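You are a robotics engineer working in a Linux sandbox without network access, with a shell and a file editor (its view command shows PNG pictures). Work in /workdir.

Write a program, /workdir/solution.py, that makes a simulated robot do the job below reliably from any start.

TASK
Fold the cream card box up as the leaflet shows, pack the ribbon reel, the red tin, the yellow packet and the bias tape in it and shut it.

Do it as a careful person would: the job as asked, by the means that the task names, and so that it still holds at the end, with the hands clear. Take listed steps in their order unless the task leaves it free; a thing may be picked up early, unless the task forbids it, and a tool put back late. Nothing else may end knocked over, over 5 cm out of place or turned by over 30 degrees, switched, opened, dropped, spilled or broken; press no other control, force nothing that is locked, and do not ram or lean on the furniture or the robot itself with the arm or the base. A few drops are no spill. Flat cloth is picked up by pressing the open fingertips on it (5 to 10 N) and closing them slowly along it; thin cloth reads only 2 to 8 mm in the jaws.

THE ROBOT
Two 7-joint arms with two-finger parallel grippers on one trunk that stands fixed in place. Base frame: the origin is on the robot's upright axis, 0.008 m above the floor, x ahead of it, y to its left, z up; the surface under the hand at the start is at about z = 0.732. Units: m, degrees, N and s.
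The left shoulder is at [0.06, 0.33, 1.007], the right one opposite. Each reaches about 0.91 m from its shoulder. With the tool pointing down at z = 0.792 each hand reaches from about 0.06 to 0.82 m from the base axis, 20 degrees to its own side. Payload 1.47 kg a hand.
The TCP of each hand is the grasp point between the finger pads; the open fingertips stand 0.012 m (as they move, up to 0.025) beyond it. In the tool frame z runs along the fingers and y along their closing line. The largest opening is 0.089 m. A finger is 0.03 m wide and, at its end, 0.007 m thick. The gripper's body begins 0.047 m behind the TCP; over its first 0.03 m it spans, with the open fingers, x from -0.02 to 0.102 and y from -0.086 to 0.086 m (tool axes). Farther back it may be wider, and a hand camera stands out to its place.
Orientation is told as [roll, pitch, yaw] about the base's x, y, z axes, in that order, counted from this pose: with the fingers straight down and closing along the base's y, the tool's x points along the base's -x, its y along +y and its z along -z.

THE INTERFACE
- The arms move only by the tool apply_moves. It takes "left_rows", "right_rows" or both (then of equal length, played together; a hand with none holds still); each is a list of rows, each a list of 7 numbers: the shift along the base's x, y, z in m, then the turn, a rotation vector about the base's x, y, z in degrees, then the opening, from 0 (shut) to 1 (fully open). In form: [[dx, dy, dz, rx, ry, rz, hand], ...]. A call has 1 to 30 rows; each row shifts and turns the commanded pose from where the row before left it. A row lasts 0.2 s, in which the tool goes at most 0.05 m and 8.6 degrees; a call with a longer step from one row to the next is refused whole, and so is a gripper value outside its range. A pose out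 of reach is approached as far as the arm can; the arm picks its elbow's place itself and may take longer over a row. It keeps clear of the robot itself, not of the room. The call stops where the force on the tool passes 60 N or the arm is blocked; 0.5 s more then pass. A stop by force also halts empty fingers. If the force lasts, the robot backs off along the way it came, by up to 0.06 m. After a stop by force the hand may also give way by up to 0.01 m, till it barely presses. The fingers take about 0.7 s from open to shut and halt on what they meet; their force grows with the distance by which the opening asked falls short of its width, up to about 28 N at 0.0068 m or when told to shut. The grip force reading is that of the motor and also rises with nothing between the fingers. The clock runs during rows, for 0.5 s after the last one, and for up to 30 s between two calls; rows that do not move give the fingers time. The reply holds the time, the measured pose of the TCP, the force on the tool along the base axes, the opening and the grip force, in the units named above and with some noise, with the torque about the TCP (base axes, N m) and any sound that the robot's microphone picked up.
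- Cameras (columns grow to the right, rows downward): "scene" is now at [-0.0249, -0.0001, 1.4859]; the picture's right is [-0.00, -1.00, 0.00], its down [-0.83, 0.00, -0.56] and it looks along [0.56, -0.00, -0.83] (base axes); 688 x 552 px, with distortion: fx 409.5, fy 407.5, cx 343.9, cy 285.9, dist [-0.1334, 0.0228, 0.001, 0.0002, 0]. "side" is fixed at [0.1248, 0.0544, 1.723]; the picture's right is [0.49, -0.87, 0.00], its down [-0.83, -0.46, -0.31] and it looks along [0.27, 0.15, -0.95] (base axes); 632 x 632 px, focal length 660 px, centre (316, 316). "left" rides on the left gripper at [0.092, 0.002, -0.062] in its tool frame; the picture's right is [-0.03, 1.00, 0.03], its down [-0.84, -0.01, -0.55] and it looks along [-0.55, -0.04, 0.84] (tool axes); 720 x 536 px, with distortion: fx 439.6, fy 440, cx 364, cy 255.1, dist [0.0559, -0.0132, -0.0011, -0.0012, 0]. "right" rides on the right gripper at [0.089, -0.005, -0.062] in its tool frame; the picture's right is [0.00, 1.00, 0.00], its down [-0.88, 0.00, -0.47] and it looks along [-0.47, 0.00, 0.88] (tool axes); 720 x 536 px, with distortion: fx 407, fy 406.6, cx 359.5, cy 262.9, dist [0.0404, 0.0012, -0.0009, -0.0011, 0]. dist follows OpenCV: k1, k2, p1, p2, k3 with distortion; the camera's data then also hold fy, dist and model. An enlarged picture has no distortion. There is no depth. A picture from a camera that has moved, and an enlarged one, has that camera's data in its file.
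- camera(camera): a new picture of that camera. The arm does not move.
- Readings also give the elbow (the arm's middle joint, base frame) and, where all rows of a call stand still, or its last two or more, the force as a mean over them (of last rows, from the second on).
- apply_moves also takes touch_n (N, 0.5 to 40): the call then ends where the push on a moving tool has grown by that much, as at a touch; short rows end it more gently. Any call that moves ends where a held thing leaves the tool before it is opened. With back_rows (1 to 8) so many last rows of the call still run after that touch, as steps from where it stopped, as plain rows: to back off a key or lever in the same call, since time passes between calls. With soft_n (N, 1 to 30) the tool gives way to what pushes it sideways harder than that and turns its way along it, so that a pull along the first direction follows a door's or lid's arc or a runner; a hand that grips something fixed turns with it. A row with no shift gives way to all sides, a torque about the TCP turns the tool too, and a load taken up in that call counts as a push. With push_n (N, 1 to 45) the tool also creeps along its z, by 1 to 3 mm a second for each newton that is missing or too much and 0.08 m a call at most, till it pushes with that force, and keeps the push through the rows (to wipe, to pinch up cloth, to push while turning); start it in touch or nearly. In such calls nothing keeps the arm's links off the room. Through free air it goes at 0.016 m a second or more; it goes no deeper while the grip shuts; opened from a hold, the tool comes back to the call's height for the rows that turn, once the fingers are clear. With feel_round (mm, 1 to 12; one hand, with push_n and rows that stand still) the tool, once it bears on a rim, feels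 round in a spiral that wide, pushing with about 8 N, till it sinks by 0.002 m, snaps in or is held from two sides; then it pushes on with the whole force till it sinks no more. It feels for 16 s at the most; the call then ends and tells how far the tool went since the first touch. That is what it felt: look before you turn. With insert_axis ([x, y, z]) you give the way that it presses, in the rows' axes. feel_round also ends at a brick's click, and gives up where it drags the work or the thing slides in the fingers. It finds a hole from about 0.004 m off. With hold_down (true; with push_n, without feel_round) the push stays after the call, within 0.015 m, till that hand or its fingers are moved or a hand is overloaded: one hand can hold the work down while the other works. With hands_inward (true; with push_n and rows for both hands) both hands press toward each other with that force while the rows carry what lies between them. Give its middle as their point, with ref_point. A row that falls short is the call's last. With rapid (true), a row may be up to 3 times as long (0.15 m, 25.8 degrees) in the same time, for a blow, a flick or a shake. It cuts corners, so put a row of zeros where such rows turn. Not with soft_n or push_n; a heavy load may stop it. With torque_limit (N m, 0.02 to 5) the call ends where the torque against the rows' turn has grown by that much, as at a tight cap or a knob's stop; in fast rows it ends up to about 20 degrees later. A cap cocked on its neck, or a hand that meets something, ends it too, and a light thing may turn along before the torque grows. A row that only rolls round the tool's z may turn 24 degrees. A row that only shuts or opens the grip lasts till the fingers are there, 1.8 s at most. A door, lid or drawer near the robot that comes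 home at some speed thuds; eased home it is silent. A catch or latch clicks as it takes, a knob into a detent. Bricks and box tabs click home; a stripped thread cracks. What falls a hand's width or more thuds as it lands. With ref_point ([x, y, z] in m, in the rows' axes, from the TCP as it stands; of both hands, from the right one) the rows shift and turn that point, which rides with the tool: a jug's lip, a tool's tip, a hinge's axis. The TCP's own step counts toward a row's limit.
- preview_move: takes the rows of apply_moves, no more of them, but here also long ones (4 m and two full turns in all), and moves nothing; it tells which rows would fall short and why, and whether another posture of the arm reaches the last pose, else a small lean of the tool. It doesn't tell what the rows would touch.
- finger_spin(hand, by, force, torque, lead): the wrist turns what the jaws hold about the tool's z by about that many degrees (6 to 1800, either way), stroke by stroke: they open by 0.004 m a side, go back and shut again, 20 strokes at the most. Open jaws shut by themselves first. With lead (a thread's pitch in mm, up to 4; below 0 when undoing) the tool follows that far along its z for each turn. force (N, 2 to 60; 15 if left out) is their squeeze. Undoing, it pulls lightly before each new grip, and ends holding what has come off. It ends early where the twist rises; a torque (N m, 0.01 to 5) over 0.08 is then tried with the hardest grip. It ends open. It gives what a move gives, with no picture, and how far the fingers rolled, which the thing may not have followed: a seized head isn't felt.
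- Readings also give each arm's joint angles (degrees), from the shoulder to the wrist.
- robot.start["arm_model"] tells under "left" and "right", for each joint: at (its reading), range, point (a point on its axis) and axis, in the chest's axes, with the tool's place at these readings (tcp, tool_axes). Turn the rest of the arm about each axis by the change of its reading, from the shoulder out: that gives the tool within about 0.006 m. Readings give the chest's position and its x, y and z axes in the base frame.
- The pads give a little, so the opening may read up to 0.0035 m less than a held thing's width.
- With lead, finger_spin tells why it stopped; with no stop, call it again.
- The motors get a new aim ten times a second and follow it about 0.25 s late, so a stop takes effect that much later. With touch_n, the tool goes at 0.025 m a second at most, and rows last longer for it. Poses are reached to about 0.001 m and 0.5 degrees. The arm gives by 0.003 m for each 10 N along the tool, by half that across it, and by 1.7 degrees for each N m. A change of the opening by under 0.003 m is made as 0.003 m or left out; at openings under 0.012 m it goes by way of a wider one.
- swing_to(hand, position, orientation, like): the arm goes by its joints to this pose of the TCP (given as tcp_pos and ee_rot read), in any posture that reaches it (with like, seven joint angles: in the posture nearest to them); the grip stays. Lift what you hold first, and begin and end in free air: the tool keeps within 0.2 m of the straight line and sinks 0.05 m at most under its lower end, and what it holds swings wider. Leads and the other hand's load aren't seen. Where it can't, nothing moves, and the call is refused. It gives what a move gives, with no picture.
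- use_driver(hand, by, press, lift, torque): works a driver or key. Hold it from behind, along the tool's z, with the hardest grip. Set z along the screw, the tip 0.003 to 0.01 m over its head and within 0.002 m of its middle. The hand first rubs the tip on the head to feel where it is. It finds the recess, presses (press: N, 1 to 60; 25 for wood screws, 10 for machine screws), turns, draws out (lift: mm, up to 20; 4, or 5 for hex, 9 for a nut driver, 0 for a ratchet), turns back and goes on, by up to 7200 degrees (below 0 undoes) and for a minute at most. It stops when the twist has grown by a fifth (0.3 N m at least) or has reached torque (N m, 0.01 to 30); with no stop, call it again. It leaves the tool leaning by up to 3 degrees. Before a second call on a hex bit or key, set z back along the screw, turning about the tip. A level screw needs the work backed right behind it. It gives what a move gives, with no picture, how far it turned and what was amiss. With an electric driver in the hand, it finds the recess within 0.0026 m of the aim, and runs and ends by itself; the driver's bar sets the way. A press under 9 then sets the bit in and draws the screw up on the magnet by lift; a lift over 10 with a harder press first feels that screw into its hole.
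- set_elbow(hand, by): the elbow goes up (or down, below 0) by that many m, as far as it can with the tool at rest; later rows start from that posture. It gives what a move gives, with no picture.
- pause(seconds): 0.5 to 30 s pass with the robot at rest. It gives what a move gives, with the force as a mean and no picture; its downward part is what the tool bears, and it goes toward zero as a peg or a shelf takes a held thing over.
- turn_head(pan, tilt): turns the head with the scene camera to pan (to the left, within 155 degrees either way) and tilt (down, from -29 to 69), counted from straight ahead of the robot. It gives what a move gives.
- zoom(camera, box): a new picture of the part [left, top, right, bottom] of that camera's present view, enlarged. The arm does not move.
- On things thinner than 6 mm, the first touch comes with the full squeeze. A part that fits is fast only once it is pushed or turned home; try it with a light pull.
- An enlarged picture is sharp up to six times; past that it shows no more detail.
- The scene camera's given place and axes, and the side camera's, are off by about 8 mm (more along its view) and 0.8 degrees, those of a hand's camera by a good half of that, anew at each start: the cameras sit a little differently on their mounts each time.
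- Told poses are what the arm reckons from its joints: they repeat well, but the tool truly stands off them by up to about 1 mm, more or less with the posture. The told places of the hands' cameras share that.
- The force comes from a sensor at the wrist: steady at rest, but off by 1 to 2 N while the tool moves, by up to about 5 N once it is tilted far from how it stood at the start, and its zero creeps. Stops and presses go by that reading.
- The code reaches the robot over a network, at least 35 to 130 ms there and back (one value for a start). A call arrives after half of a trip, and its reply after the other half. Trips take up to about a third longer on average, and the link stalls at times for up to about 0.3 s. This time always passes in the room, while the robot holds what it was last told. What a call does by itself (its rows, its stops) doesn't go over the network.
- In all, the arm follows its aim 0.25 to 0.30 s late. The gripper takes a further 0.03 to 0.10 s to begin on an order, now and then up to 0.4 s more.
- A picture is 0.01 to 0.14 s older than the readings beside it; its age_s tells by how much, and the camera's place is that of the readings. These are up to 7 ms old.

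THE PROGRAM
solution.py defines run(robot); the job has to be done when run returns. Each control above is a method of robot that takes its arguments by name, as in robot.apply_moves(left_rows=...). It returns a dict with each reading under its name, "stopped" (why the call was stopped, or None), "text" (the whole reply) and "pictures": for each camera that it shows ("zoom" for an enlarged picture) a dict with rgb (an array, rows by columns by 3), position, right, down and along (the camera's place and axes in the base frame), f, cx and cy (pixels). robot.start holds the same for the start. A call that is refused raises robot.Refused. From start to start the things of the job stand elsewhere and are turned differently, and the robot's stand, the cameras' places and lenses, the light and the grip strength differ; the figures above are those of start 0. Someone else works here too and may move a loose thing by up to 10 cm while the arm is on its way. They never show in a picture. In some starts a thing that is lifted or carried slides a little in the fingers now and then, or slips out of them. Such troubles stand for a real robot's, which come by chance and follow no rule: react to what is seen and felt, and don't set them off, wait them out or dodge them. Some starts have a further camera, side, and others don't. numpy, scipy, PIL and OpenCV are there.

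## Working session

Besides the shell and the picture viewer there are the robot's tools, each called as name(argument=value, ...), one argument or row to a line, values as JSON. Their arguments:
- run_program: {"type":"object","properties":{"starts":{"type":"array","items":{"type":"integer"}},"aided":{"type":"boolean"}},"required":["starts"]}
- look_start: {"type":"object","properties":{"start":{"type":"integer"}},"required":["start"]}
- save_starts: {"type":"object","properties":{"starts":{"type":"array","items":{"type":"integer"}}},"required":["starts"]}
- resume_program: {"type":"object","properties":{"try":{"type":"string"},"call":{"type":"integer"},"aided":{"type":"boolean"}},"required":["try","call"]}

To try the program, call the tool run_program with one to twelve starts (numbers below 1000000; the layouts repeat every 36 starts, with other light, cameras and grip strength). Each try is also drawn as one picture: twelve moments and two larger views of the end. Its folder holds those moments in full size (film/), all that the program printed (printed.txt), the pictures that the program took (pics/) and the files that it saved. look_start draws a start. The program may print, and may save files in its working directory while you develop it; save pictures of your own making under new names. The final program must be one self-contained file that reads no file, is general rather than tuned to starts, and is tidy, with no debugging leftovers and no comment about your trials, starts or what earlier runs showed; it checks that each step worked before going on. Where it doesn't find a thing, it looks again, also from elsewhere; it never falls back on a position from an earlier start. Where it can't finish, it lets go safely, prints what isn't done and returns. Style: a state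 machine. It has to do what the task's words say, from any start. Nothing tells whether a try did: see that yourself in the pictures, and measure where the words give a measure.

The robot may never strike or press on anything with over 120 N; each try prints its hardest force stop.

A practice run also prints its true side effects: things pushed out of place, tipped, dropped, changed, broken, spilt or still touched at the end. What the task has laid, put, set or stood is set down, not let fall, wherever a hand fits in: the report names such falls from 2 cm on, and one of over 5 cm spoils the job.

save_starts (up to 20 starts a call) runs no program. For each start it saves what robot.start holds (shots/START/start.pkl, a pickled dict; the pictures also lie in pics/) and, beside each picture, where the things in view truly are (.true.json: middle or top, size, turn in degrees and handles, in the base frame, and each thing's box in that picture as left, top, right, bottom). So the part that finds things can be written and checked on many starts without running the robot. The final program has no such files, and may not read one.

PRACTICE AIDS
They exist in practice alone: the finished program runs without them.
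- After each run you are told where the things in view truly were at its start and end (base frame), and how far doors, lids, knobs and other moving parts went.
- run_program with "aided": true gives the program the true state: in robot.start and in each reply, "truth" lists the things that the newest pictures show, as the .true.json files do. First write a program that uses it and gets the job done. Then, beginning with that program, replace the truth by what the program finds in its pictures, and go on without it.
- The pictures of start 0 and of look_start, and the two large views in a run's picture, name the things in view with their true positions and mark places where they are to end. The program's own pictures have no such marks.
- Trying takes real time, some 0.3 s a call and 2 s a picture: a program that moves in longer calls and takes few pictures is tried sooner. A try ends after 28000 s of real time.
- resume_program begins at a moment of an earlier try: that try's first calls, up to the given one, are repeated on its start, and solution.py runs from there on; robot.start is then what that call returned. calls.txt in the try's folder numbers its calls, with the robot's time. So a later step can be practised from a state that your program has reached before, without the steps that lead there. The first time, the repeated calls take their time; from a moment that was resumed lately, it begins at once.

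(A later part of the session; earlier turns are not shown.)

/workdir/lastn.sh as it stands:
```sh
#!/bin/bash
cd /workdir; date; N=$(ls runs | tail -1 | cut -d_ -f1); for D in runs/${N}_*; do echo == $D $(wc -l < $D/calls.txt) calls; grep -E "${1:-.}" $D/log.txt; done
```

run_program(
  starts=[14,16,27,33,3,10,7,15],
  aided=true,
)

```text
start 14: the program ran to its end; ended at 710 s after 356 calls; force stops 0; side effects: none; picture: runs/064_start14/film.png
truly, at the start (base frame, m): cream card box middle [0.379, 0.04, 0.745], turned -4.0 degrees; ribbon reel middle [0.339, -0.177, 0.754], turned -12.0 degrees; cream card box inside top [0.379, 0.042, 0.747], turned -4.0 degrees; red tin middle [0.275, -0.179, 0.752], turned 4.0 degrees; yellow packet middle [0.422, -0.215, 0.752], turned 149.0 degrees; bias tape middle [0.573, 0.026, 0.753], turned 80.0 degrees; cream card box back wall middle [0.387, 0.148, 0.745], turned to -0.0 degrees (shut 90.0, open 0.0); cream card box left back ear middle [0.274, 0.156, 0.745], turned to 0.0 degrees (shut 90.0, open 0.0); cream card box left side middle [0.266, 0.048, 0.745], turned to -0.0 degrees (shut 90.0, open 0.0); cream card box right back ear middle [0.5, 0.14, 0.745], turned to 0.0 degrees (shut 90.0, open 0.0); cream card box lid middle [0.394, 0.251, 0.745], turned to 0.0 degrees (shut 90.0, open 0.0); cream card box right side middle [0.492, 0.032, 0.745], turned to -0.0 degrees (shut 90.0, open 0.0); cream card box left lid wing middle [0.292, 0.262, 0.745], turned to 0.0 degrees (shut 90.0, open 0.0); cream card box inner wall middle [0.367, -0.127, 0.745], turned to -0.0 degrees (shut 90.0, open 0.0); cream card box right lid wing middle [0.497, 0.247, 0.745], turned to 0.0 degrees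 (shut 90.0, open 0.0); cream card box front wall middle [0.371, -0.068, 0.745], turned to -0.0 degrees (shut 90.0, open 0.0)
truly, at the end (base frame, m): cream card box middle [0.433, 0.024, 0.745], turned 5.0 degrees; ribbon reel middle [0.459, 0.063, 0.757], turned 9.0 degrees; cream card box inside top [0.432, 0.025, 0.747], turned 5.0 degrees; red tin middle [0.405, -0.016, 0.755], turned 9.0 degrees; yellow packet middle [0.474, -0.004, 0.755], turned 95.0 degrees; bias tape middle [0.391, 0.054, 0.756], turned 96.0 degrees
truly, parts that move: cream card box back wall turns from 90 (shut) to 0 (open) degrees: -0 at the start, -0.1 to 90.5 on the way, 87 at the end; cream card box left back ear turns from 90 (shut) to 0 (open) degrees: 0 at the start, -47.7 to 171.1 on the way, 89.5 at the end; cream card box left side turns from 90 (shut) to 0 (open) degrees: -0 at the start, -0 to 151.6 on the way, 90.9 at the end; cream card box right back ear turns from 90 (shut) to 0 (open) degrees: 0 at the start, -51.8 to 172 on the way, 89.5 at the end; cream card box lid turns from 90 (shut) to 0 (open) degrees: 0 at the start, 0 to 93.1 on the way, 93.1 at the end; cream card box right side turns from 90 (shut) to 0 (open) degrees: -0 at the start, -0 to 152.9 on the way, 90.5 at the end; cream card box left lid wing turns from 90 (shut) to 0 (open) degrees: 0 at the start, 0 to 155.8 on the way, 92.1 at the end; cream card box inner wall turns from 90 (shut) to 0 (open) degrees: -0 at the start, -0 to 122.7 on the way, 94.1 at the end

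start 16: the program ran to its end; ended at 811 s after 410 calls; force stops 0; side effects: none; picture: runs/064_start16/film.png
truly, at the start (base frame, m): cream card box middle [0.6, 0.146, 0.744], turned -1.0 degrees; ribbon reel middle [0.738, -0.099, 0.752], turned -32.0 degrees; cream card box inside top [0.6, 0.147, 0.745], turned -1.0 degrees; red tin middle [0.524, -0.112, 0.751], turned 117.0 degrees; yellow packet middle [0.632, -0.101, 0.75], turned -152.0 degrees; bias tape middle [0.817, -0.009, 0.752], turned -76.0 degrees; cream card box left side middle [0.487, 0.148, 0.744], turned to -0.0 degrees (shut 90.0, open 0.0); cream card box left front ear middle [0.484, 0.041, 0.744], turned to -0.0 degrees (shut 90.0, open 0.0); cream card box inner wall middle [0.596, -0.022, 0.744], turned to -0.0 degrees (shut 90.0, open 0.0); cream card box left back ear middle [0.489, 0.256, 0.744], turned to 0.0 degrees (shut 90.0, open 0.0); cream card box wall top middle [0.597, 0.008, 0.744], turned to -0.0 degrees (shut 90.0, open 0.0); cream card box front wall middle [0.597, 0.037, 0.744], turned to -0.0 degrees (shut 90.0, open 0.0); cream card box back wall middle [0.602, 0.254, 0.744], turned to -0.0 degrees (shut 90.0, open 0.0); cream card box right front ear middle [0.71, 0.035, 0.744], turned to -0.0 degrees (shut 90.0, open 0.0); cream card box left lid wing middle [0.502, 0.363, 0.744], turned to 0.0 degrees (shut 90.0, open 0.0); cream card box lid middle [0.605, 0.357, 0.744], turned to 0.0 degrees (shut 90.0, open 0.0)
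truly, at the end (base frame, m): cream card box middle [0.543, -0.048, 0.744], turned 5.0 degrees; ribbon reel middle [0.567, -0.005, 0.755], turned -75.0 degrees; cream card box inside top [0.543, -0.047, 0.745], turned 5.0 degrees; red tin middle [0.512, -0.088, 0.754], turned 107.0 degrees; yellow packet middle [0.58, -0.076, 0.753], turned -85.0 degrees; bias tape middle [0.499, -0.018, 0.755], turned -85.0 degrees
truly, parts that move: cream card box left side turns from 90 (shut) to 0 (open) degrees: -0 at the start, -0.6 to 146.8 on the way, 90.6 at the end; cream card box left front ear turns from 90 (shut) to 0 (open) degrees: -0 at the start, -27.9 to 171.9 on the way, 89.6 at the end; cream card box inner wall turns from 90 (shut) to 0 (open) degrees: -0 at the start, -0.1 to 128.6 on the way, 94.5 at the end; cream card box left back ear turns from 90 (shut) to 0 (open) degrees: 0 at the start, -27.9 to 171.5 on the way, 89.5 at the end; cream card box wall top turns from 90 (shut) to 0 (open) degrees: -0 at the start, -0.1 to 88 on the way, 84.7 at the end; cream card box front wall turns from 90 (shut) to 0 (open) degrees: -0 at the start, -0 to 90.7 on the way, 89.5 at the end; cream card box back wall turns from 90 (shut) to 0 (open) degrees: -0 at the start, -0.1 to 90.5 on the way, 87 at the end; cream card box right front ear turns from 90 (shut) to 0 (open) degrees: -0 at the start, -27.9 to 172 on the way, 89.6 at the end

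start 27: the program ran to its end; ended at 790 s after 380 calls; force stops 0; side effects: none; picture: runs/064_start27/film.png
truly, at the start (base frame, m): cream card box middle [0.526, 0.139, 0.747], turned -79.0 degrees; ribbon reel middle [0.297, -0.032, 0.756], turned -136.0 degrees; cream card box inside top [0.527, 0.139, 0.749], turned -79.0 degrees; red tin middle [0.526, -0.181, 0.755], turned 161.0 degrees; yellow packet middle [0.474, -0.099, 0.755], turned -106.0 degrees; bias tape middle [0.375, -0.055, 0.755], turned -168.0 degrees; cream card box left front ear middle [0.398, 0.229, 0.747], turned to -0.0 degrees (shut 90.0, open 0.0); cream card box front wall middle [0.42, 0.118, 0.747], turned to -0.0 degrees (shut 90.0, open 0.0); cream card box wall top middle [0.39, 0.112, 0.747], turned to -0.0 degrees (shut 90.0, open 0.0); cream card box left side middle [0.504, 0.25, 0.747], turned to -0.0 degrees (shut 90.0, open 0.0); cream card box inner wall middle [0.361, 0.106, 0.747], turned to -0.0 degrees (shut 90.0, open 0.0); cream card box right front ear middle [0.442, 0.007, 0.747], turned to -0.0 degrees (shut 90.0, open 0.0); cream card box left back ear middle [0.609, 0.27, 0.747], turned to 0.0 degrees (shut 90.0, open 0.0); cream card box right side middle [0.548, 0.028, 0.747], turned to -0.0 degrees (shut 90.0, open 0.0); cream card box back wall middle [0.632, 0.16, 0.747], turned to -0.0 degrees (shut 90.0, open 0.0); leaflet middle [0.831, -0.112, 0.878], turned -122.0 degrees
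truly, at the end (base frame, m): cream card box middle [0.502, -0.006, 0.747], turned 4.0 degrees; ribbon reel middle [0.527, 0.036, 0.759], turned -176.0 degrees; cream card box inside top [0.501, -0.004, 0.749], turned 4.0 degrees; red tin middle [0.472, -0.045, 0.758], turned 151.0 degrees; yellow packet middle [0.543, -0.035, 0.758], turned -85.0 degrees; bias tape middle [0.462, 0.025, 0.758], turned 95.0 degrees; cream card box left lid wing middle [0.42, -0.008, 0.779], turned to 91.5 degrees (shut 90.0, open 0.0); cream card box left side middle [0.416, -0.012, 0.774], turned to 90.4 degrees (shut 90.0, open 0.0); cream card box lid middle [0.501, 0.002, 0.799], turned to 93.1 degrees (shut 90.0, open 0.0); cream card box left back ear middle [0.439, 0.068, 0.773], turned to 89.5 degrees (shut 90.0, open 0.0); cream card box left front ear middle [0.451, -0.088, 0.773], turned to 89.6 degrees (shut 90.0, open 0.0); cream card box wall top middle [0.508, -0.084, 0.801], turned to 83.0 degrees (shut 90.0, open 0.0); cream card box lid flap middle [0.507, -0.076, 0.776], turned to 86.7 degrees (shut 90.0, open 0.0); cream card box inner wall middle [0.507, -0.08, 0.775], turned to 96.2 degrees (shut 90.0, open 0.0); cream card box back wall middle [0.495, 0.077, 0.774], turned to 87.7 degrees (shut 90.0, open 0.0); cream card box front wall middle [0.508, -0.087, 0.774], turned to 89.5 degrees (shut 90.0, open 0.0)
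truly, parts that move: cream card box left front ear turns from 90 (shut) to 0 (open) degrees: -0 at the start, -32.1 to 172 on the way, 89.6 at the end; cream card box front wall turns from 90 (shut) to 0 (open) degrees: -0 at the start, -0 to 90.7 on the way, 89.5 at the end; cream card box wall top turns from 90 (shut) to 0 (open) degrees: -0 at the start, -0.5 to 87.2 on the way, 83 at the end; cream card box left side turns from 90 (shut) to 0 (open) degrees: -0 at the start, -0.1 to 147.8 on the way, 90.4 at the end; cream card box inner wall turns from 90 (shut) to 0 (open) degrees: -0 at the start, -0 to 126.8 on the way, 96.2 at the end; cream card box right front ear turns from 90 (shut) to 0 (open) degrees: -0 at the start, -30.5 to 172 on the way, 89.6 at the end; cream card box left back ear turns from 90 (shut) to 0 (open) degrees: 0 at the start, -32.1 to 172 on the way, 89.5 at the end; cream card box right side turns from 90 (shut) to 0 (open) degrees: -0 at the start, -0 to 147.5 on the way, 90.1 at the end

start 33: the program ran to its end; ended at 728 s after 371 calls; force stops 0; side effects: none; picture: runs/064_start33/film.png
truly, at the start (base frame, m): cream card box middle [0.653, 0.178, 0.734], turned -24.0 degrees; ribbon reel middle [0.5, 0.004, 0.742], turned 54.0 degrees; cream card box inside top [0.654, 0.18, 0.735], turned -24.0 degrees; red tin middle [0.431, 0.065, 0.741], turned 66.0 degrees; yellow packet middle [0.413, -0.068, 0.74], turned -68.0 degrees; bias tape middle [0.624, -0.162, 0.741], turned 37.0 degrees; cream card box left front ear middle [0.506, 0.125, 0.734], turned to -0.0 degrees (shut 90.0, open 0.0); cream card box left side middle [0.55, 0.224, 0.734], turned to -0.0 degrees (shut 90.0, open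 0.0); cream card box inner wall middle [0.586, 0.025, 0.734], turned to -0.0 degrees (shut 90.0, open 0.0); cream card box left back ear middle [0.593, 0.322, 0.734], turned to 0.0 degrees (shut 90.0, open 0.0); cream card box wall top middle [0.598, 0.052, 0.734], turned to -0.0 degrees (shut 90.0, open 0.0); cream card box front wall middle [0.61, 0.079, 0.734], turned to -0.0 degrees (shut 90.0, open 0.0); cream card box back wall middle [0.697, 0.277, 0.734], turned to -0.0 degrees (shut 90.0, open 0.0); cream card box right front ear middle [0.713, 0.034, 0.734], turned to -0.0 degrees (shut 90.0, open 0.0); cream card box left lid wing middle [0.646, 0.416, 0.734], turned to 0.0 degrees (shut 90.0, open 0.0)
truly, at the end (base frame, m): cream card box middle [0.495, -0.039, 0.734], turned -6.0 degrees; ribbon reel middle [0.526, 0.0, 0.745], turned 33.0 degrees; cream card box inside top [0.495, -0.038, 0.735], turned -6.0 degrees; red tin middle [0.457, -0.071, 0.744], turned 30.0 degrees; yellow packet middle [0.528, -0.071, 0.743], turned -96.0 degrees; bias tape middle [0.457, 0.0, 0.744], turned -96.0 degrees; cream card box wall top middle [0.486, -0.117, 0.787], turned to 85.5 degrees (shut 90.0, open 0.0); cream card box front wall middle [0.486, -0.121, 0.76], turned to 89.5 degrees (shut 90.0, open 0.0); cream card box inner wall middle [0.487, -0.114, 0.761], turned to 93.7 degrees (shut 90.0, open 0.0); cream card box left front ear middle [0.429, -0.111, 0.761], turned to 89.6 degrees (shut 90.0, open 0.0); cream card box right front ear middle [0.543, -0.123, 0.761], turned to 89.6 degrees (shut 90.0, open 0.0); cream card box lid flap middle [0.505, 0.054, 0.941], turned to 47.7 degrees (shut 90.0, open 0.0); cream card box left side middle [0.408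, -0.03, 0.76], turned to 89.3 degrees (shut 90.0, open 0.0); cream card box right side middle [0.581, -0.048, 0.76], turned to 89.6 degrees (shut 90.0, open 0.0); cream card box left lid wing middle [0.423, 0.062, 0.853], turned to 90.5 degrees (shut 90.0, open 0.0); cream card box right lid wing middle [0.586, 0.044, 0.853], turned to 90.0 degrees (shut 90.0, open 0.0)
truly, parts that move: cream card box left front ear turns from 90 (shut) to 0 (open) degrees: -0 at the start, -26.8 to 172 on the way, 89.6 at the end; cream card box left side turns from 90 (shut) to 0 (open) degrees: -0 at the start, -0.1 to 145.9 on the way, 89.3 at the end; cream card box inner wall turns from 90 (shut) to 0 (open) degrees: -0 at the start, -0 to 117.1 on the way, 93.7 at the end; cream card box left back ear turns from 90 (shut) to 0 (open) degrees: 0 at the start, -26.8 to 170 on the way, 89.1 at the end; cream card box wall top turns from 90 (shut) to 0 (open) degrees: -0 at the start, -0 to 88 on the way, 85.5 at the end; cream card box front wall turns from 90 (shut) to 0 (open) degrees: -0 at the start, -0 to 90.7 on the way, 89.5 at the end; cream card box back wall turns from 90 (shut) to 0 (open) degrees: -0 at the start, -0.1 to 90.6 on the way, 49.2 at the end; cream card box right front ear turns from 90 (shut) to 0 (open) degrees: -0 at the start, -31.3 to 171.7 on the way, 89.6 at the end

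start 3: the program ran to its end; ended at 595 s after 264 calls; force stops 0; side effects: none; picture: runs/064_start3/film.png
truly, at the start (base frame, m): cream card box middle [0.369, 0.229, 0.733], turned -16.0 degrees; ribbon reel middle [0.29, -0.122, 0.741], turned 103.0 degrees; cream card box inside top [0.37, 0.23, 0.734], turned -16.0 degrees; red tin middle [0.473, -0.182, 0.74], turned -79.0 degrees; yellow packet middle [0.356, -0.061, 0.74], turned 173.0 degrees; bias tape middle [0.263, -0.006, 0.74], turned 80.0 degrees; cream card box right front ear middle [0.447, 0.093, 0.733], turned to -0.0 degrees (shut 90.0, open 0.0); cream card box inner wall middle [0.321, 0.068, 0.733], turned to -0.0 degrees (shut 90.0, open 0.0); cream card box wall top middle [0.33, 0.096, 0.733], turned to -0.0 degrees (shut 90.0, open 0.0); cream card box right side middle [0.478, 0.196, 0.733], turned to -0.0 degrees (shut 90.0, open 0.0); cream card box front wall middle [0.338, 0.125, 0.733], turned to -0.0 degrees (shut 90.0, open 0.0); cream card box back wall middle [0.4, 0.332, 0.733], turned to -0.0 degrees (shut 90.0, open 0.0); cream card box right back ear middle [0.508, 0.3, 0.733], turned to 0.0 degrees (shut 90.0, open 0.0); cream card box left side middle [0.261, 0.261, 0.733], turned to -0.0 degrees (shut 90.0, open 0.0); cream card box left front ear middle [0.23, 0.158, 0.733], turned to -0.0 degrees (shut 90.0, open 0.0); leaflet middle [0.724, 0.185, 0.864], turned -89.0 degrees
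truly, at the end (base frame, m): cream card box middle [0.421, 0.279, 0.733], turned 5.0 degrees; ribbon reel middle [0.29, -0.122, 0.741], turned 103.0 degrees; cream card box inside top [0.421, 0.28, 0.734], turned 5.0 degrees; red tin middle [0.473, -0.182, 0.74], turned -79.0 degrees; yellow packet middle [0.356, -0.061, 0.74], turned 173.0 degrees; bias tape middle [0.375, -0.16, 0.74], turned 118.0 degrees; cream card box inner wall middle [0.434, 0.124, 0.775], turned to 20.3 degrees (shut 90.0, open 0.0); cream card box left back ear middle [0.356, 0.351, 0.761], turned to 90.9 degrees (shut 90.0, open 0.0); cream card box right back ear middle [0.473, 0.36, 0.761], turned to 91.7 degrees (shut 90.0, open 0.0); cream card box wall top middle [0.432, 0.145, 0.755], turned to 2.5 degrees (shut 90.0, open 0.0); cream card box front wall middle [0.43, 0.173, 0.743], turned to 22.5 degrees (shut 90.0, open 0.0); cream card box right front ear middle [0.486, 0.206, 0.761], turned to 92.1 degrees (shut 90.0, open 0.0); cream card box left front ear middle [0.369, 0.196, 0.761], turned to 90.9 degrees (shut 90.0, open 0.0); cream card box back wall middle [0.413, 0.386, 0.733], turned to 0.0 degrees (shut 90.0, open 0.0); cream card box left side middle [0.333, 0.271, 0.759], turned to 86.4 degrees (shut 90.0, open 0.0); cream card box right side middle [0.509, 0.286, 0.759], turned to 87.5 degrees (shut 90.0, open 0.0)
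truly, parts that move: cream card box right front ear turns from 90 (shut) to 0 (open) degrees: -0 at the start, -28.6 to 172 on the way, 92.1 at the end; cream card box inner wall turns from 90 (shut) to 0 (open) degrees: -0 at the start, -0 to 46.4 on the way, 20.3 at the end; cream card box wall top turns from 90 (shut) to 0 (open) degrees: -0 at the start, -0 to 13.1 on the way, 2.5 at the end; cream card box right side turns from 90 (shut) to 0 (open) degrees: -0 at the start, -0 to 147.1 on the way, 87.5 at the end; cream card box front wall turns from 90 (shut) to 0 (open) degrees: -0 at the start, -0 to 60.1 on the way, 22.5 at the end; cream card box back wall turns from 90 (shut) to 0 (open) degrees: -0 at the start, -0 to 0.1 on the way, 0 at the end; cream card box right back ear turns from 90 (shut) to 0 (open) degrees: 0 at the start, -28.5 to 171.2 on the way, 91.7 at the end; cream card box left side turns from 90 (shut) to 0 (open) degrees: -0 at the start, -0 to 145.2 on the way, 86.4 at the end

start 10: the program ran to its end; ended at 808 s after 324 calls; force stops 0; side effects: none; picture: runs/064_start10/film.png
truly, at the start (base frame, m): cream card box middle [0.545, 0.136, 0.747], turned 18.0 degrees; ribbon reel middle [0.525, -0.153, 0.756], turned -79.0 degrees; cream card box inside top [0.545, 0.137, 0.748], turned 18.0 degrees; red tin middle [0.72, -0.007, 0.754], turned 127.0 degrees; yellow packet middle [0.461, -0.083, 0.754], turned 128.0 degrees; bias tape middle [0.592, -0.175, 0.755], turned -145.0 degrees; cream card box left side middle [0.438, 0.1, 0.747], turned to -0.0 degrees (shut 90.0, open 0.0); cream card box left back ear middle [0.404, 0.202, 0.747], turned to 0.0 degrees (shut 90.0, open 0.0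); cream card box left front ear middle [0.472, -0.002, 0.747], turned to -0.0 degrees (shut 90.0, open 0.0); cream card box inner wall middle [0.598, -0.023, 0.747], turned to -0.0 degrees (shut 90.0, open 0.0); cream card box back wall middle [0.511, 0.238, 0.747], turned to -0.0 degrees (shut 90.0, open 0.0); cream card box wall top middle [0.589, 0.005, 0.747], turned to -0.0 degrees (shut 90.0, open 0.0); cream card box left lid wing middle [0.381, 0.307, 0.747], turned to 0.0 degrees (shut 90.0, open 0.0); cream card box front wall middle [0.58, 0.033, 0.747], turned to -0.0 degrees (shut 90.0, open 0.0); cream card box lid middle [0.479, 0.336, 0.747], turned to 0.0 degrees (shut 90.0, open 0.0); cream card box right side middle [0.653, 0.171, 0.747], turned to -0.0 degrees (shut 90.0, open 0.0)
truly, at the end (base frame, m): cream card box middle [0.532, 0.075, 0.747], turned 4.0 degrees; ribbon reel middle [0.525, -0.153, 0.756], turned -79.0 degrees; cream card box inside top [0.531, 0.077, 0.748], turned 4.0 degrees; red tin middle [0.681, -0.135, 0.754], turned 127.0 degrees; yellow packet middle [0.45, -0.174, 0.754], turned 111.0 degrees; bias tape middle [0.592, -0.175, 0.755], turned -145.0 degrees; cream card box inner wall middle [0.54, -0.048, 0.786], turned to 72.6 degrees (shut 90.0, open 0.0); cream card box right front ear middle [0.595, 0.002, 0.775], turned to 91.9 degrees (shut 90.0, open 0.0); cream card box left back ear middle [0.468, 0.149, 0.774], turned to 90.6 degrees (shut 90.0, open 0.0); cream card box right back ear middle [0.584, 0.156, 0.775], turned to 91.4 degrees (shut 90.0, open 0.0); cream card box left front ear middle [0.479, -0.014, 0.774], turned to 75.7 degrees (shut 90.0, open 0.0); cream card box wall top middle [0.541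, -0.06, 0.761], turned to 36.7 degrees (shut 90.0, open 0.0); cream card box right side middle [0.619, 0.081, 0.773], turned to 87.4 degrees (shut 90.0, open 0.0); cream card box front wall middle [0.539, -0.032, 0.753], turned to 12.9 degrees (shut 90.0, open 0.0); cream card box back wall middle [0.524, 0.183, 0.747], turned to 0.0 degrees (shut 90.0, open 0.0); cream card box left side middle [0.444, 0.069, 0.773], turned to 87.7 degrees (shut 90.0, open 0.0)
truly, parts that move: cream card box left side turns from 90 (shut) to 0 (open) degrees: -0 at the start, -0 to 148 on the way, 87.7 at the end; cream card box left back ear turns from 90 (shut) to 0 (open) degrees: 0 at the start, -32.8 to 172 on the way, 90.6 at the end; cream card box left front ear turns from 90 (shut) to 0 (open) degrees: -0 at the start, -32.9 to 172 on the way, 75.7 at the end; cream card box inner wall turns from 90 (shut) to 0 (open) degrees: -0 at the start, -0 to 129 on the way, 72.6 at the end; cream card box back wall turns from 90 (shut) to 0 (open) degrees: -0 at the start, -0 to 2.5 on the way, 0 at the end; cream card box wall top turns from 90 (shut) to 0 (open) degrees: -0 at the start, -0 to 70 on the way, 36.7 at the end; cream card box left lid wing turns from 90 (shut) to 0 (open) degrees: 0 at the start, 0 to 0 on the way, 0 at the end; cream card box front wall turns from 90 (shut) to 0 (open) degrees: -0 at the start, -0 to 90.6 on the way, 12.9 at the end

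start 7: the program ran to its end; ended at 671 s after 290 calls; force stops 1, the hardest at 64 N; side effects: none; picture: runs/064_start7/film.png
truly, at the start (base frame, m): cream card box middle [0.411, 0.047, 0.746], turned -9.0 degrees; ribbon reel middle [0.554, -0.153, 0.754], turned 48.0 degrees; cream card box inside top [0.411, 0.049, 0.748], turned -9.0 degrees; red tin middle [0.506, -0.214, 0.753], turned 31.0 degrees; yellow packet middle [0.315, -0.202, 0.753], turned 135.0 degrees; bias tape middle [0.406, -0.251, 0.753], turned 6.0 degrees; cream card box back wall middle [0.428, 0.154, 0.746], turned to -0.0 degrees (shut 90.0, open 0.0); cream card box right side middle [0.522, 0.029, 0.746], turned to -0.0 degrees (shut 90.0, open 0.0); cream card box right back ear middle [0.539, 0.135, 0.746], turned to 0.0 degrees (shut 90.0, open 0.0); cream card box left side middle [0.299, 0.065, 0.746], turned to -0.0 degrees (shut 90.0, open 0.0); cream card box front wall middle [0.393, -0.06, 0.746], turned to -0.0 degrees (shut 90.0, open 0.0); cream card box left back ear middle [0.316, 0.172, 0.746], turned to 0.0 degrees (shut 90.0, open 0.0); cream card box lid middle [0.445, 0.256, 0.746], turned to 0.0 degrees (shut 90.0, open 0.0); cream card box right front ear middle [0.505, -0.077, 0.746], turned to -0.0 degrees (shut 90.0, open 0.0); cream card box right lid wing middle [0.546, 0.243, 0.746], turned to 0.0 degrees (shut 90.0, open 0.0); cream card box wall top middle [0.389, -0.089, 0.746], turned to -0.0 degrees (shut 90.0, open 0.0)
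truly, at the end (base frame, m): cream card box middle [0.416, 0.03, 0.746], turned 0.0 degrees; ribbon reel middle [0.554, -0.153, 0.754], turned 48.0 degrees; cream card box inside top [0.416, 0.032, 0.748], turned 0.0 degrees; red tin middle [0.506, -0.214, 0.753], turned 31.0 degrees; yellow packet middle [0.315, -0.202, 0.753], turned 135.0 degrees; bias tape middle [0.406, -0.251, 0.753], turned 6.0 degrees; cream card box inner wall middle [0.416, -0.101, 0.795], turned to 69.3 degrees (shut 90.0, open 0.0); cream card box right front ear middle [0.474, -0.048, 0.773], turned to 90.4 degrees (shut 90.0, open 0.0); cream card box left back ear middle [0.357, 0.108, 0.775], turned to 91.0 degrees (shut 90.0, open 0.0); cream card box right back ear middle [0.474, 0.108, 0.773], turned to 91.3 degrees (shut 90.0, open 0.0); cream card box wall top middle [0.416, -0.104, 0.767], turned to 12.1 degrees (shut 90.0, open 0.0); cream card box left front ear middle [0.357, -0.052, 0.775], turned to 81.7 degrees (shut 90.0, open 0.0); cream card box front wall middle [0.416, -0.076, 0.756], turned to 21.4 degrees (shut 90.0, open 0.0); cream card box right side middle [0.503, 0.03, 0.773], turned to 89.1 degrees (shut 90.0, open 0.0); cream card box back wall middle [0.416, 0.139, 0.746], turned to 0.0 degrees (shut 90.0, open 0.0); cream card box left side middle [0.328, 0.03, 0.773], turned to 85.5 degrees (shut 90.0, open 0.0)
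truly, parts that move: cream card box back wall turns from 90 (shut) to 0 (open) degrees: -0 at the start, -0 to 0.1 on the way, 0 at the end; cream card box right side turns from 90 (shut) to 0 (open) degrees: -0 at the start, -0 to 150.6 on the way, 89.1 at the end; cream card box right back ear turns from 90 (shut) to 0 (open) degrees: 0 at the start, -42.9 to 172 on the way, 91.3 at the end; cream card box left side turns from 90 (shut) to 0 (open) degrees: -0 at the start, -0 to 146.7 on the way, 85.5 at the end; cream card box front wall turns from 90 (shut) to 0 (open) degrees: -0 at the start, -0 to 90.7 on the way, 21.4 at the end; cream card box left back ear turns from 90 (shut) to 0 (open) degrees: 0 at the start, -27.9 to 172 on the way, 91 at the end; cream card box lid turns from 90 (shut) to 0 (open) degrees: 0 at the start, 0 to 0 on the way, -0 at the end; cream card box right front ear turns from 90 (shut) to 0 (open) degrees: -0 at the start, -43 to 170.2 on the way, 90.4 at the end

start 15: the program ran to its end; ended at 767 s after 363 calls; force stops 2, the hardest at 64 N; side effects: notions box flap is still touched; picture: runs/064_start15/film.png
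truly, at the start (base frame, m): cream card box middle [0.582, 0.198, 0.732], turned -53.0 degrees; ribbon reel middle [0.544, -0.199, 0.74], turned 164.0 degrees; cream card box inside top [0.584, 0.199, 0.733], turned -53.0 degrees; red tin middle [0.499, -0.072, 0.739], turned -31.0 degrees; yellow packet middle [0.357, -0.051, 0.739], turned 69.0 degrees; bias tape middle [0.399, -0.133, 0.739], turned -180.0 degrees; cream card box left front ear middle [0.428, 0.223, 0.732], turned to -0.0 degrees (shut 90.0, open 0.0); cream card box wall top middle [0.472, 0.115, 0.732], turned to -0.0 degrees (shut 90.0, open 0.0); cream card box inner wall middle [0.449, 0.097, 0.732], turned to -0.0 degrees (shut 90.0, open 0.0); cream card box front wall middle [0.496, 0.133, 0.732], turned to -0.0 degrees (shut 90.0, open 0.0); cream card box right front ear middle [0.565, 0.043, 0.732], turned to -0.0 degrees (shut 90.0, open 0.0); cream card box left side middle [0.514, 0.288, 0.732], turned to -0.0 degrees (shut 90.0, open 0.0); cream card box right side middle [0.651, 0.108, 0.732], turned to -0.0 degrees (shut 90.0, open 0.0); cream card box left back ear middle [0.6, 0.353, 0.732], turned to 0.0 degrees (shut 90.0, open 0.0); cream card box back wall middle [0.669, 0.263, 0.732], turned to -0.0 degrees (shut 90.0, open 0.0)
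truly, at the end (base frame, m): cream card box middle [0.536, -0.012, 0.732], turned 6.0 degrees; ribbon reel middle [0.56, 0.012, 0.743], turned 143.0 degrees; cream card box inside top [0.536, -0.01, 0.733], turned 6.0 degrees; red tin middle [0.505, -0.067, 0.742], turned -33.0 degrees; yellow packet middle [0.571, -0.04, 0.742], turned 98.0 degrees; bias tape middle [0.482, -0.015, 0.742], turned 95.0 degrees; cream card box lid flap middle [0.524, 0.109, 0.901], turned to 80.2 degrees (shut 90.0, open 0.0); cream card box lid middle [0.522, 0.126, 0.819], turned to 74.3 degrees (shut 90.0, open 0.0); cream card box left lid wing middle [0.442, 0.097, 0.824], turned to 88.7 degrees (shut 90.0, open 0.0); cream card box right lid wing middle [0.605, 0.114, 0.824], turned to 91.4 degrees (shut 90.0, open 0.0); cream card box wall top middle [0.545, -0.09, 0.785], turned to 88.2 degrees (shut 90.0, open 0.0); cream card box front wall middle [0.545, -0.093, 0.759], turned to 89.5 degrees (shut 90.0, open 0.0); cream card box inner wall middle [0.544, -0.086, 0.759], turned to 91.0 degrees (shut 90.0, open 0.0); cream card box left back ear middle [0.471, 0.059, 0.759], turned to 91.6 degrees (shut 90.0, open 0.0); cream card box left front ear middle [0.488, -0.096, 0.759], turned to 89.6 degrees (shut 90.0, open 0.0); cream card box right back ear middle [0.585, 0.071, 0.758], turned to 91.5 degrees (shut 90.0, open 0.0)
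truly, parts that move: cream card box left front ear turns from 90 (shut) to 0 (open) degrees: -0 at the start, -27.8 to 172 on the way, 89.6 at the end; cream card box wall top turns from 90 (shut) to 0 (open) degrees: -0 at the start, -0 to 88.2 on the way, 88.2 at the end; cream card box inner wall turns from 90 (shut) to 0 (open) degrees: -0 at the start, -0 to 123.3 on the way, 91 at the end; cream card box front wall turns from 90 (shut) to 0 (open) degrees: -0 at the start, -0 to 90.6 on the way, 89.5 at the end; cream card box right front ear turns from 90 (shut) to 0 (open) degrees: -0 at the start, -27.9 to 172 on the way, 89.6 at the end; cream card box left side turns from 90 (shut) to 0 (open) degrees: -0 at the start, -0.1 to 146.2 on the way, 89.5 at the end; cream card box right side turns from 90 (shut) to 0 (open) degrees: -0 at the start, -0 to 146.9 on the way, 90.3 at the end; cream card box left back ear turns from 90 (shut) to 0 (open) degrees: 0 at the start, -27.8 to 171.4 on the way, 91.6 at the end
```

```bash
cd /workdir && ./lastn.sh 'Setback|END|Error|!!s|Not done|The box is|lid_gap' | cut -c1-220
```

```text
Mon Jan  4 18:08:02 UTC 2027
== runs/064_start10 324 calls
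167 inner_wall:1226  r(33.0,-75.9,34.6) w88.9 F(-0.4,11.1,-1.7) F=85 T=46 I=94 box(-4.6,-37.4,-3.0,0.0) !!stopped in row 21 (right hand): the held thing left the tool; the commanded pose is now the measured one
Setback in rolling the inner wall into its slots: the tabs did not click into their slots.
200 inner_wall:1226  r(35.8,-83.5,35.3) w88.9 F(-0.3,0.3,0.9) Sr=87 EFr=88 EFl=78 F=26 T=39 I=80 box(0.5,1.4,0.3,0.0) !!stopped in row 18 (right hand): the held thing left the tool; the commanded pose is now the measured
205 inner_wall:1231  r(32.3,-68.7,29.5) w88.9 F(-0.6,-0.1,0.3) Sr=87 EFr=92 F=17 T=38 I=74 !!stopped in row 7 (right hand): the held thing left the tool; the commanded pose is now the measured one
Setback in rolling the inner wall into its slots: the tabs did not click into their slots.
233 inner_wall:1226  r(33.7,-81.1,30.6) w88.9 F(-0.2,0.1,0.2) Sr=87 EFr=87 !!stopped in row 16 (right hand): the held thing left the tool; the commanded pose is now the measured one
238 inner_wall:1226  r(32.2,-84.0,28.6) w88.9 F(-0.2,-0.1,1.8) Sr=88 EFr=80 F=11 box(0.1,1.6,0.4,0.0) !!stopped in row 14 (right hand): the held thing left the tool; the commanded pose is now the measured one
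243 inner_wall:1231  r(30.8,-69.7,27.7) w88.9 F(-0.6,-0.1,0.7) Sr=88 EFr=92 F=14 !!stopped in row 7 (right hand): the held thing left the tool; the commanded pose is now the measured one
Setback in rolling the inner wall into its slots: the tabs did not click into their slots.
270 inner_wall:1226  r(32.9,-79.2,30.2) w88.9 F(-0.3,-0.1,0.3) Sr=87 EFr=87 box(-0.2,1.8,0.2,0.0) !!stopped in row 16 (right hand): the held thing left the tool; the commanded pose is now the measured one
275 inner_wall:1226  r(33.1,-84.6,30.7) w88.9 F(-0.6,-0.3,1.5) Sr=87 EFr=78 F=14 !!stopped in row 15 (right hand): the held thing left the tool; the commanded pose is now the measured one
280 inner_wall:1231  r(30.1,-71.6,26.9) w88.9 F(-0.3,-0.3,2.3) Sr=89 EFr=100 F=13 !!stopped in row 7 (right hand): the held thing left the tool; the commanded pose is now the measured one
Setback in rolling the inner wall into its slots: the tabs did not click into their slots.
308 inner_wall:1226  r(32.0,-80.4,29.5) w88.9 F(-0.1,0.0,0.4) Sr=87 EFr=87 !!stopped in row 15 (right hand): the held thing left the tool; the commanded pose is now the measured one
313 inner_wall:1226  r(32.6,-83.7,27.5) w88.9 F(-0.2,-0.7,1.8) Sr=88 EFr=80 !!stopped in row 14 (right hand): the held thing left the tool; the commanded pose is now the measured one
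318 inner_wall:1231  r(32.0,-67.2,32.0) w88.9 F(0.1,0.1,0.1) Sr=87 EFr=92 F=13 !!stopped in row 9 (right hand): the held thing left the tool; the commanded pose is now the measured one
Setback in rolling the inner wall into its slots: the tabs did not click into their slots.
Not done: rolling the inner wall into its slots, bringing the lid within reach, folding up the lid's wings, folding up the lid's flap, packing the items, shutting the lid.
END Sr=87 Sl=88 EFr=92 EFl=76 EBr=91 EBl=91 F=13 T=37 I=73 B=0 L=-0 Wr=0 Wl=0 Fl=0
== runs/064_start14 356 calls
Setback in folding up the sides: the pad slips off the card's edge.
  # lid_gap 0.0
The box is folded, packed and shut.
END Sr=90 Sl=91 EFr=90 EFl=90 EBr=90 EBl=90 F=90 T=85 I=94 B=87 L=93 Wr=91 Wl=92 Fl=87
== runs/064_start15 363 calls
159 inner_wall:1231  r(32.2,-68.1,31.6) w88.9 F(0.7,1.6,1.5) box(2.0,-4.3,0.4,0.0) !!stopped in row 7 (right hand): the held thing left the tool; the commanded pose is now the measured one
Setback in shutting the lid: the lid is caught on a wall.
326 swing_lid:1456  l(2.4,5.7,163.9) w88.4 F(-1.5,0.2,5.3) Fl=97 box(5.2,9.5,-3.7,0.0) !!stopped in row 4 (left hand): the force on the tool passed its limit at 64 N (the readings are from after the stop); the commanded 
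Setback in shutting the lid: the move was stopped: stopped in row 4 (left hand): the force on the tool passed its limit at 64 N (the readings are from after the stop); the commanded pose is now the measured one.
Setback in shutting the lid: the box is not where it was.
Setback in shutting the lid: the box is not where it was.
359 swing_lid:1454  l(1.7,33.8,163.8) w89.2 F(-2.0,0.5,2.1) L=99 Fl=117 box(3.8,-0.5,-1.3,0.0) !!stopped in row 5 (left hand): the force on the tool passed its limit at 60 N (the readings are from after the stop); the co
Setback in shutting the lid: the move was stopped: stopped in row 5 (left hand): the force on the tool passed its limit at 60 N (the readings are from after the stop); the commanded pose is now the measured one.
Not done: shutting the lid.
END Sr=90 Sl=90 EFr=90 EFl=90 EBr=92 EBl=92 F=90 T=88 I=91 B=15 L=74 Wr=91 Wl=89 Fl=80
== runs/064_start16 409 calls
166 inner_wall:1226  r(34.3,-67.9,33.6) w89.1 F(0.5,1.4,1.2) T=66 I=111 box(-0.2,-4.9,-0.2,0.0) !!stopped in row 16 (right hand): the held thing left the tool; the commanded pose is now the measured one
Setback in packing the items: the fingers met something beside the ribbon reel.
369 swing_lid:1457  l(2.2,36.3,139.4) w88.8 F(0.4,0.3,5.6) Fl=95 box(0.8,-0.2,0.1,0.0) !!stopped in row 3 (left hand): the held thing left the tool; the commanded pose is now the measured one
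Setback in shutting the lid: apply_moves was refused: row 1 steps farther than a row can; nothing moved.
  # lid_gap 0.0
The box is folded, packed and shut.
END Sr=91 Sl=91 EFr=90 EFl=90 EBr=90 EBl=90 F=90 T=85 I=94 B=87 L=93 Wr=92 Wl=91 Fl=87
== runs/064_start27 380 calls
Setback in packing the items: the box is not where it was.
  # lid_gap inf
Setback in shutting the lid: the lid does not stay shut.
Setback in shutting the lid: the box is not where it was.
Setback in shutting the lid: the box is not where it was.
Setback in shutting the lid: the box is not where it was.
Setback in shutting the lid: the box is not where it was.
Not done: shutting the lid.
END Sr=90 Sl=90 EFr=90 EFl=90 EBr=89 EBl=90 F=90 T=83 I=96 B=88 L=93 Wr=92 Wl=92 Fl=87
== runs/064_start3 264 calls
Setback in folding up the front wall: the front wall did not come up.
Setback in folding up the front wall: the pad slips off the card's edge.
Setback in folding up the front wall: the pad slips off the card's edge.
Setback in folding up the front wall: the pad slips off the card's edge.
Setback in folding up the front wall: the pad slips off the card's edge.
Not done: folding up the front wall, rolling the inner wall into its slots, bringing the lid within reach, folding up the lid's wings, folding up the lid's flap, packing the items, shutting the lid.
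END Sr=88 Sl=86 EFr=92 EFl=91 EBr=92 EBl=91 F=22 T=2 I=20 B=0 L=-0 Wr=0 Wl=0 Fl=0
== runs/064_start33 371 calls
115 fold_ear:1133  l(87.0,48.6,23.3) w12.0 F(-1.7,0.5,1.3) Sr=84 EBr=172 box(1.3,0.0,0.3,0.0) !!stopped in row 6 (left hand): the held thing left the tool; the commanded pose is now the measured one
147 fold_ear:1133  r(87.6,-49.4,22.5) w12.3 F(0.1,-0.6,0.9) Sr=84 EFr=172 !!stopped in row 6 (right hand): the held thing left the tool; the commanded pose is now the measured one
  # lid_gap inf
Setback in shutting the lid: the lid does not stay shut.
Setback in shutting the lid: the box is not where it was.
Setback in shutting the lid: the box is not where it was.
Setback in shutting the lid: the box is not where it was.
Setback in shutting the lid: the box is not where it was.
Not done: shutting the lid.
END Sr=90 Sl=89 EFr=90 EFl=90 EBr=90 EBl=89 F=90 T=86 I=94 B=49 L=43 Wr=90 Wl=90 Fl=48
== runs/064_start7 290 calls
113 fold_ear:1133  r(-86.2,-47.7,22.6) w12.5 F(0.4,-0.2,-0.0) Sl=84 EFl=172 box(-0.2,-0.1,-0.2,0.0) !!stopped in row 6 (right hand): the held thing left the tool; the commanded pose is now the measured one
136 inner_wall:1226  r(31.4,-58.9,40.3) w89.2 F(0.1,0.8,1.1) F=90 T=25 I=130 box(0.3,-7.0,0.8,0.0) !!stopped in row 9 (left hand): the force on the tool passed its limit at 64 N (the readings are from after the stop); th
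Setback in rolling the inner wall into its slots: the move was stopped: stopped in row 9 (left hand): the force on the tool passed its limit at 64 N (the readings are from after the stop); the commanded pose is now the m
163 inner_wall:1226  r(31.9,-75.5,31.8) w88.5 F(-0.9,-1.1,-0.5) Sr=89 EFr=89 EFl=85 I=71 !!stopped in row 11 (right hand): the held thing left the tool; the commanded pose is now the measured one
170 inner_wall:1231  r(30.9,-65.5,34.5) w88.5 F(-0.5,-1.5,-0.9) Sr=89 EFr=90 F=32 box(-1.5,1.6,0.0,0.0) !!stopped in row 7 (right hand): the held thing left the tool; the commanded pose is now the measured one
Setback in rolling the inner wall into its slots: the tabs did not click into their slots.
198 inner_wall:1226  r(32.8,-77.3,32.1) w88.5 F(-0.4,-0.9,-0.4) Sr=89 box(0.6,1.5,-0.2,0.0) !!stopped in row 10 (right hand): the held thing left the tool; the commanded pose is now the measured one
203 inner_wall:1226  r(32.1,-80.8,31.4) w89.2 F(-0.4,-0.7,0.1) Sr=89 EFr=87 box(1.6,0.5,-0.2,0.0) !!stopped in row 10 (right hand): the held thing left the tool; the commanded pose is now the measured one
208 inner_wall:1231  r(32.2,-64.6,35.0) w88.5 F(-0.9,-1.6,-0.7) Sr=89 EFr=90 F=28 box(1.6,1.5,-0.2,0.0) !!stopped in row 7 (right hand): the held thing left the tool; the commanded pose is now the measured one
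Setback in rolling the inner wall into its slots: the tabs did not click into their slots.
236 inner_wall:1226  r(32.3,-77.2,32.1) w88.5 F(-1.0,-1.8,-1.0) Sr=89 box(0.7,1.7,0.1,0.0) !!stopped in row 11 (right hand): the held thing left the tool; the commanded pose is now the measured one
241 inner_wall:1226  r(32.5,-81.0,31.6) w89.2 F(-0.9,-0.6,0.7) Sr=89 EFr=88 box(1.7,0.7,0.1,0.0) !!stopped in row 11 (right hand): the held thing left the tool; the commanded pose is now the measured one
246 inner_wall:1231  r(31.2,-67.8,29.9) w88.5 F(-0.8,-2.2,-1.0) Sr=89 EFr=90 F=26 box(0.7,1.7,0.1,0.0) !!stopped in row 6 (right hand): the held thing left the tool; the commanded pose is now the measured one
Setback in rolling the inner wall into its slots: the tabs did not click into their slots.
274 inner_wall:1226  r(30.9,-76.0,32.7) w88.5 F(-1.0,-1.8,-1.1) Sr=89 EFr=88 box(1.3,1.5,0.3,0.0) !!stopped in row 11 (right hand): the held thing left the tool; the commanded pose is now the measured one
279 inner_wall:1226  r(32.6,-80.2,32.3) w88.7 F(-1.1,-1.2,0.0) Sr=89 EFr=84 F=23 !!stopped in row 11 (right hand): the held thing left the tool; the commanded pose is now the measured one
284 inner_wall:1231  r(31.8,-64.7,33.5) w88.5 F(-1.1,-1.8,-1.1) Sr=89 EFr=90 F=21 box(1.3,2.5,0.3,0.0) !!stopped in row 6 (right hand): the held thing left the tool; the commanded pose is now the measured one
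Setback in rolling the inner wall into its slots: the tabs did not click into their slots.
Not done: rolling the inner wall into its slots, bringing the lid within reach, folding up the lid's wings, folding up the lid's flap, packing the items, shutting the lid.
END Sr=89 Sl=86 EFr=90 EFl=82 EBr=91 EBl=91 F=21 T=12 I=69 B=0 L=-0 Wr=0 Wl=-0 Fl=0
```

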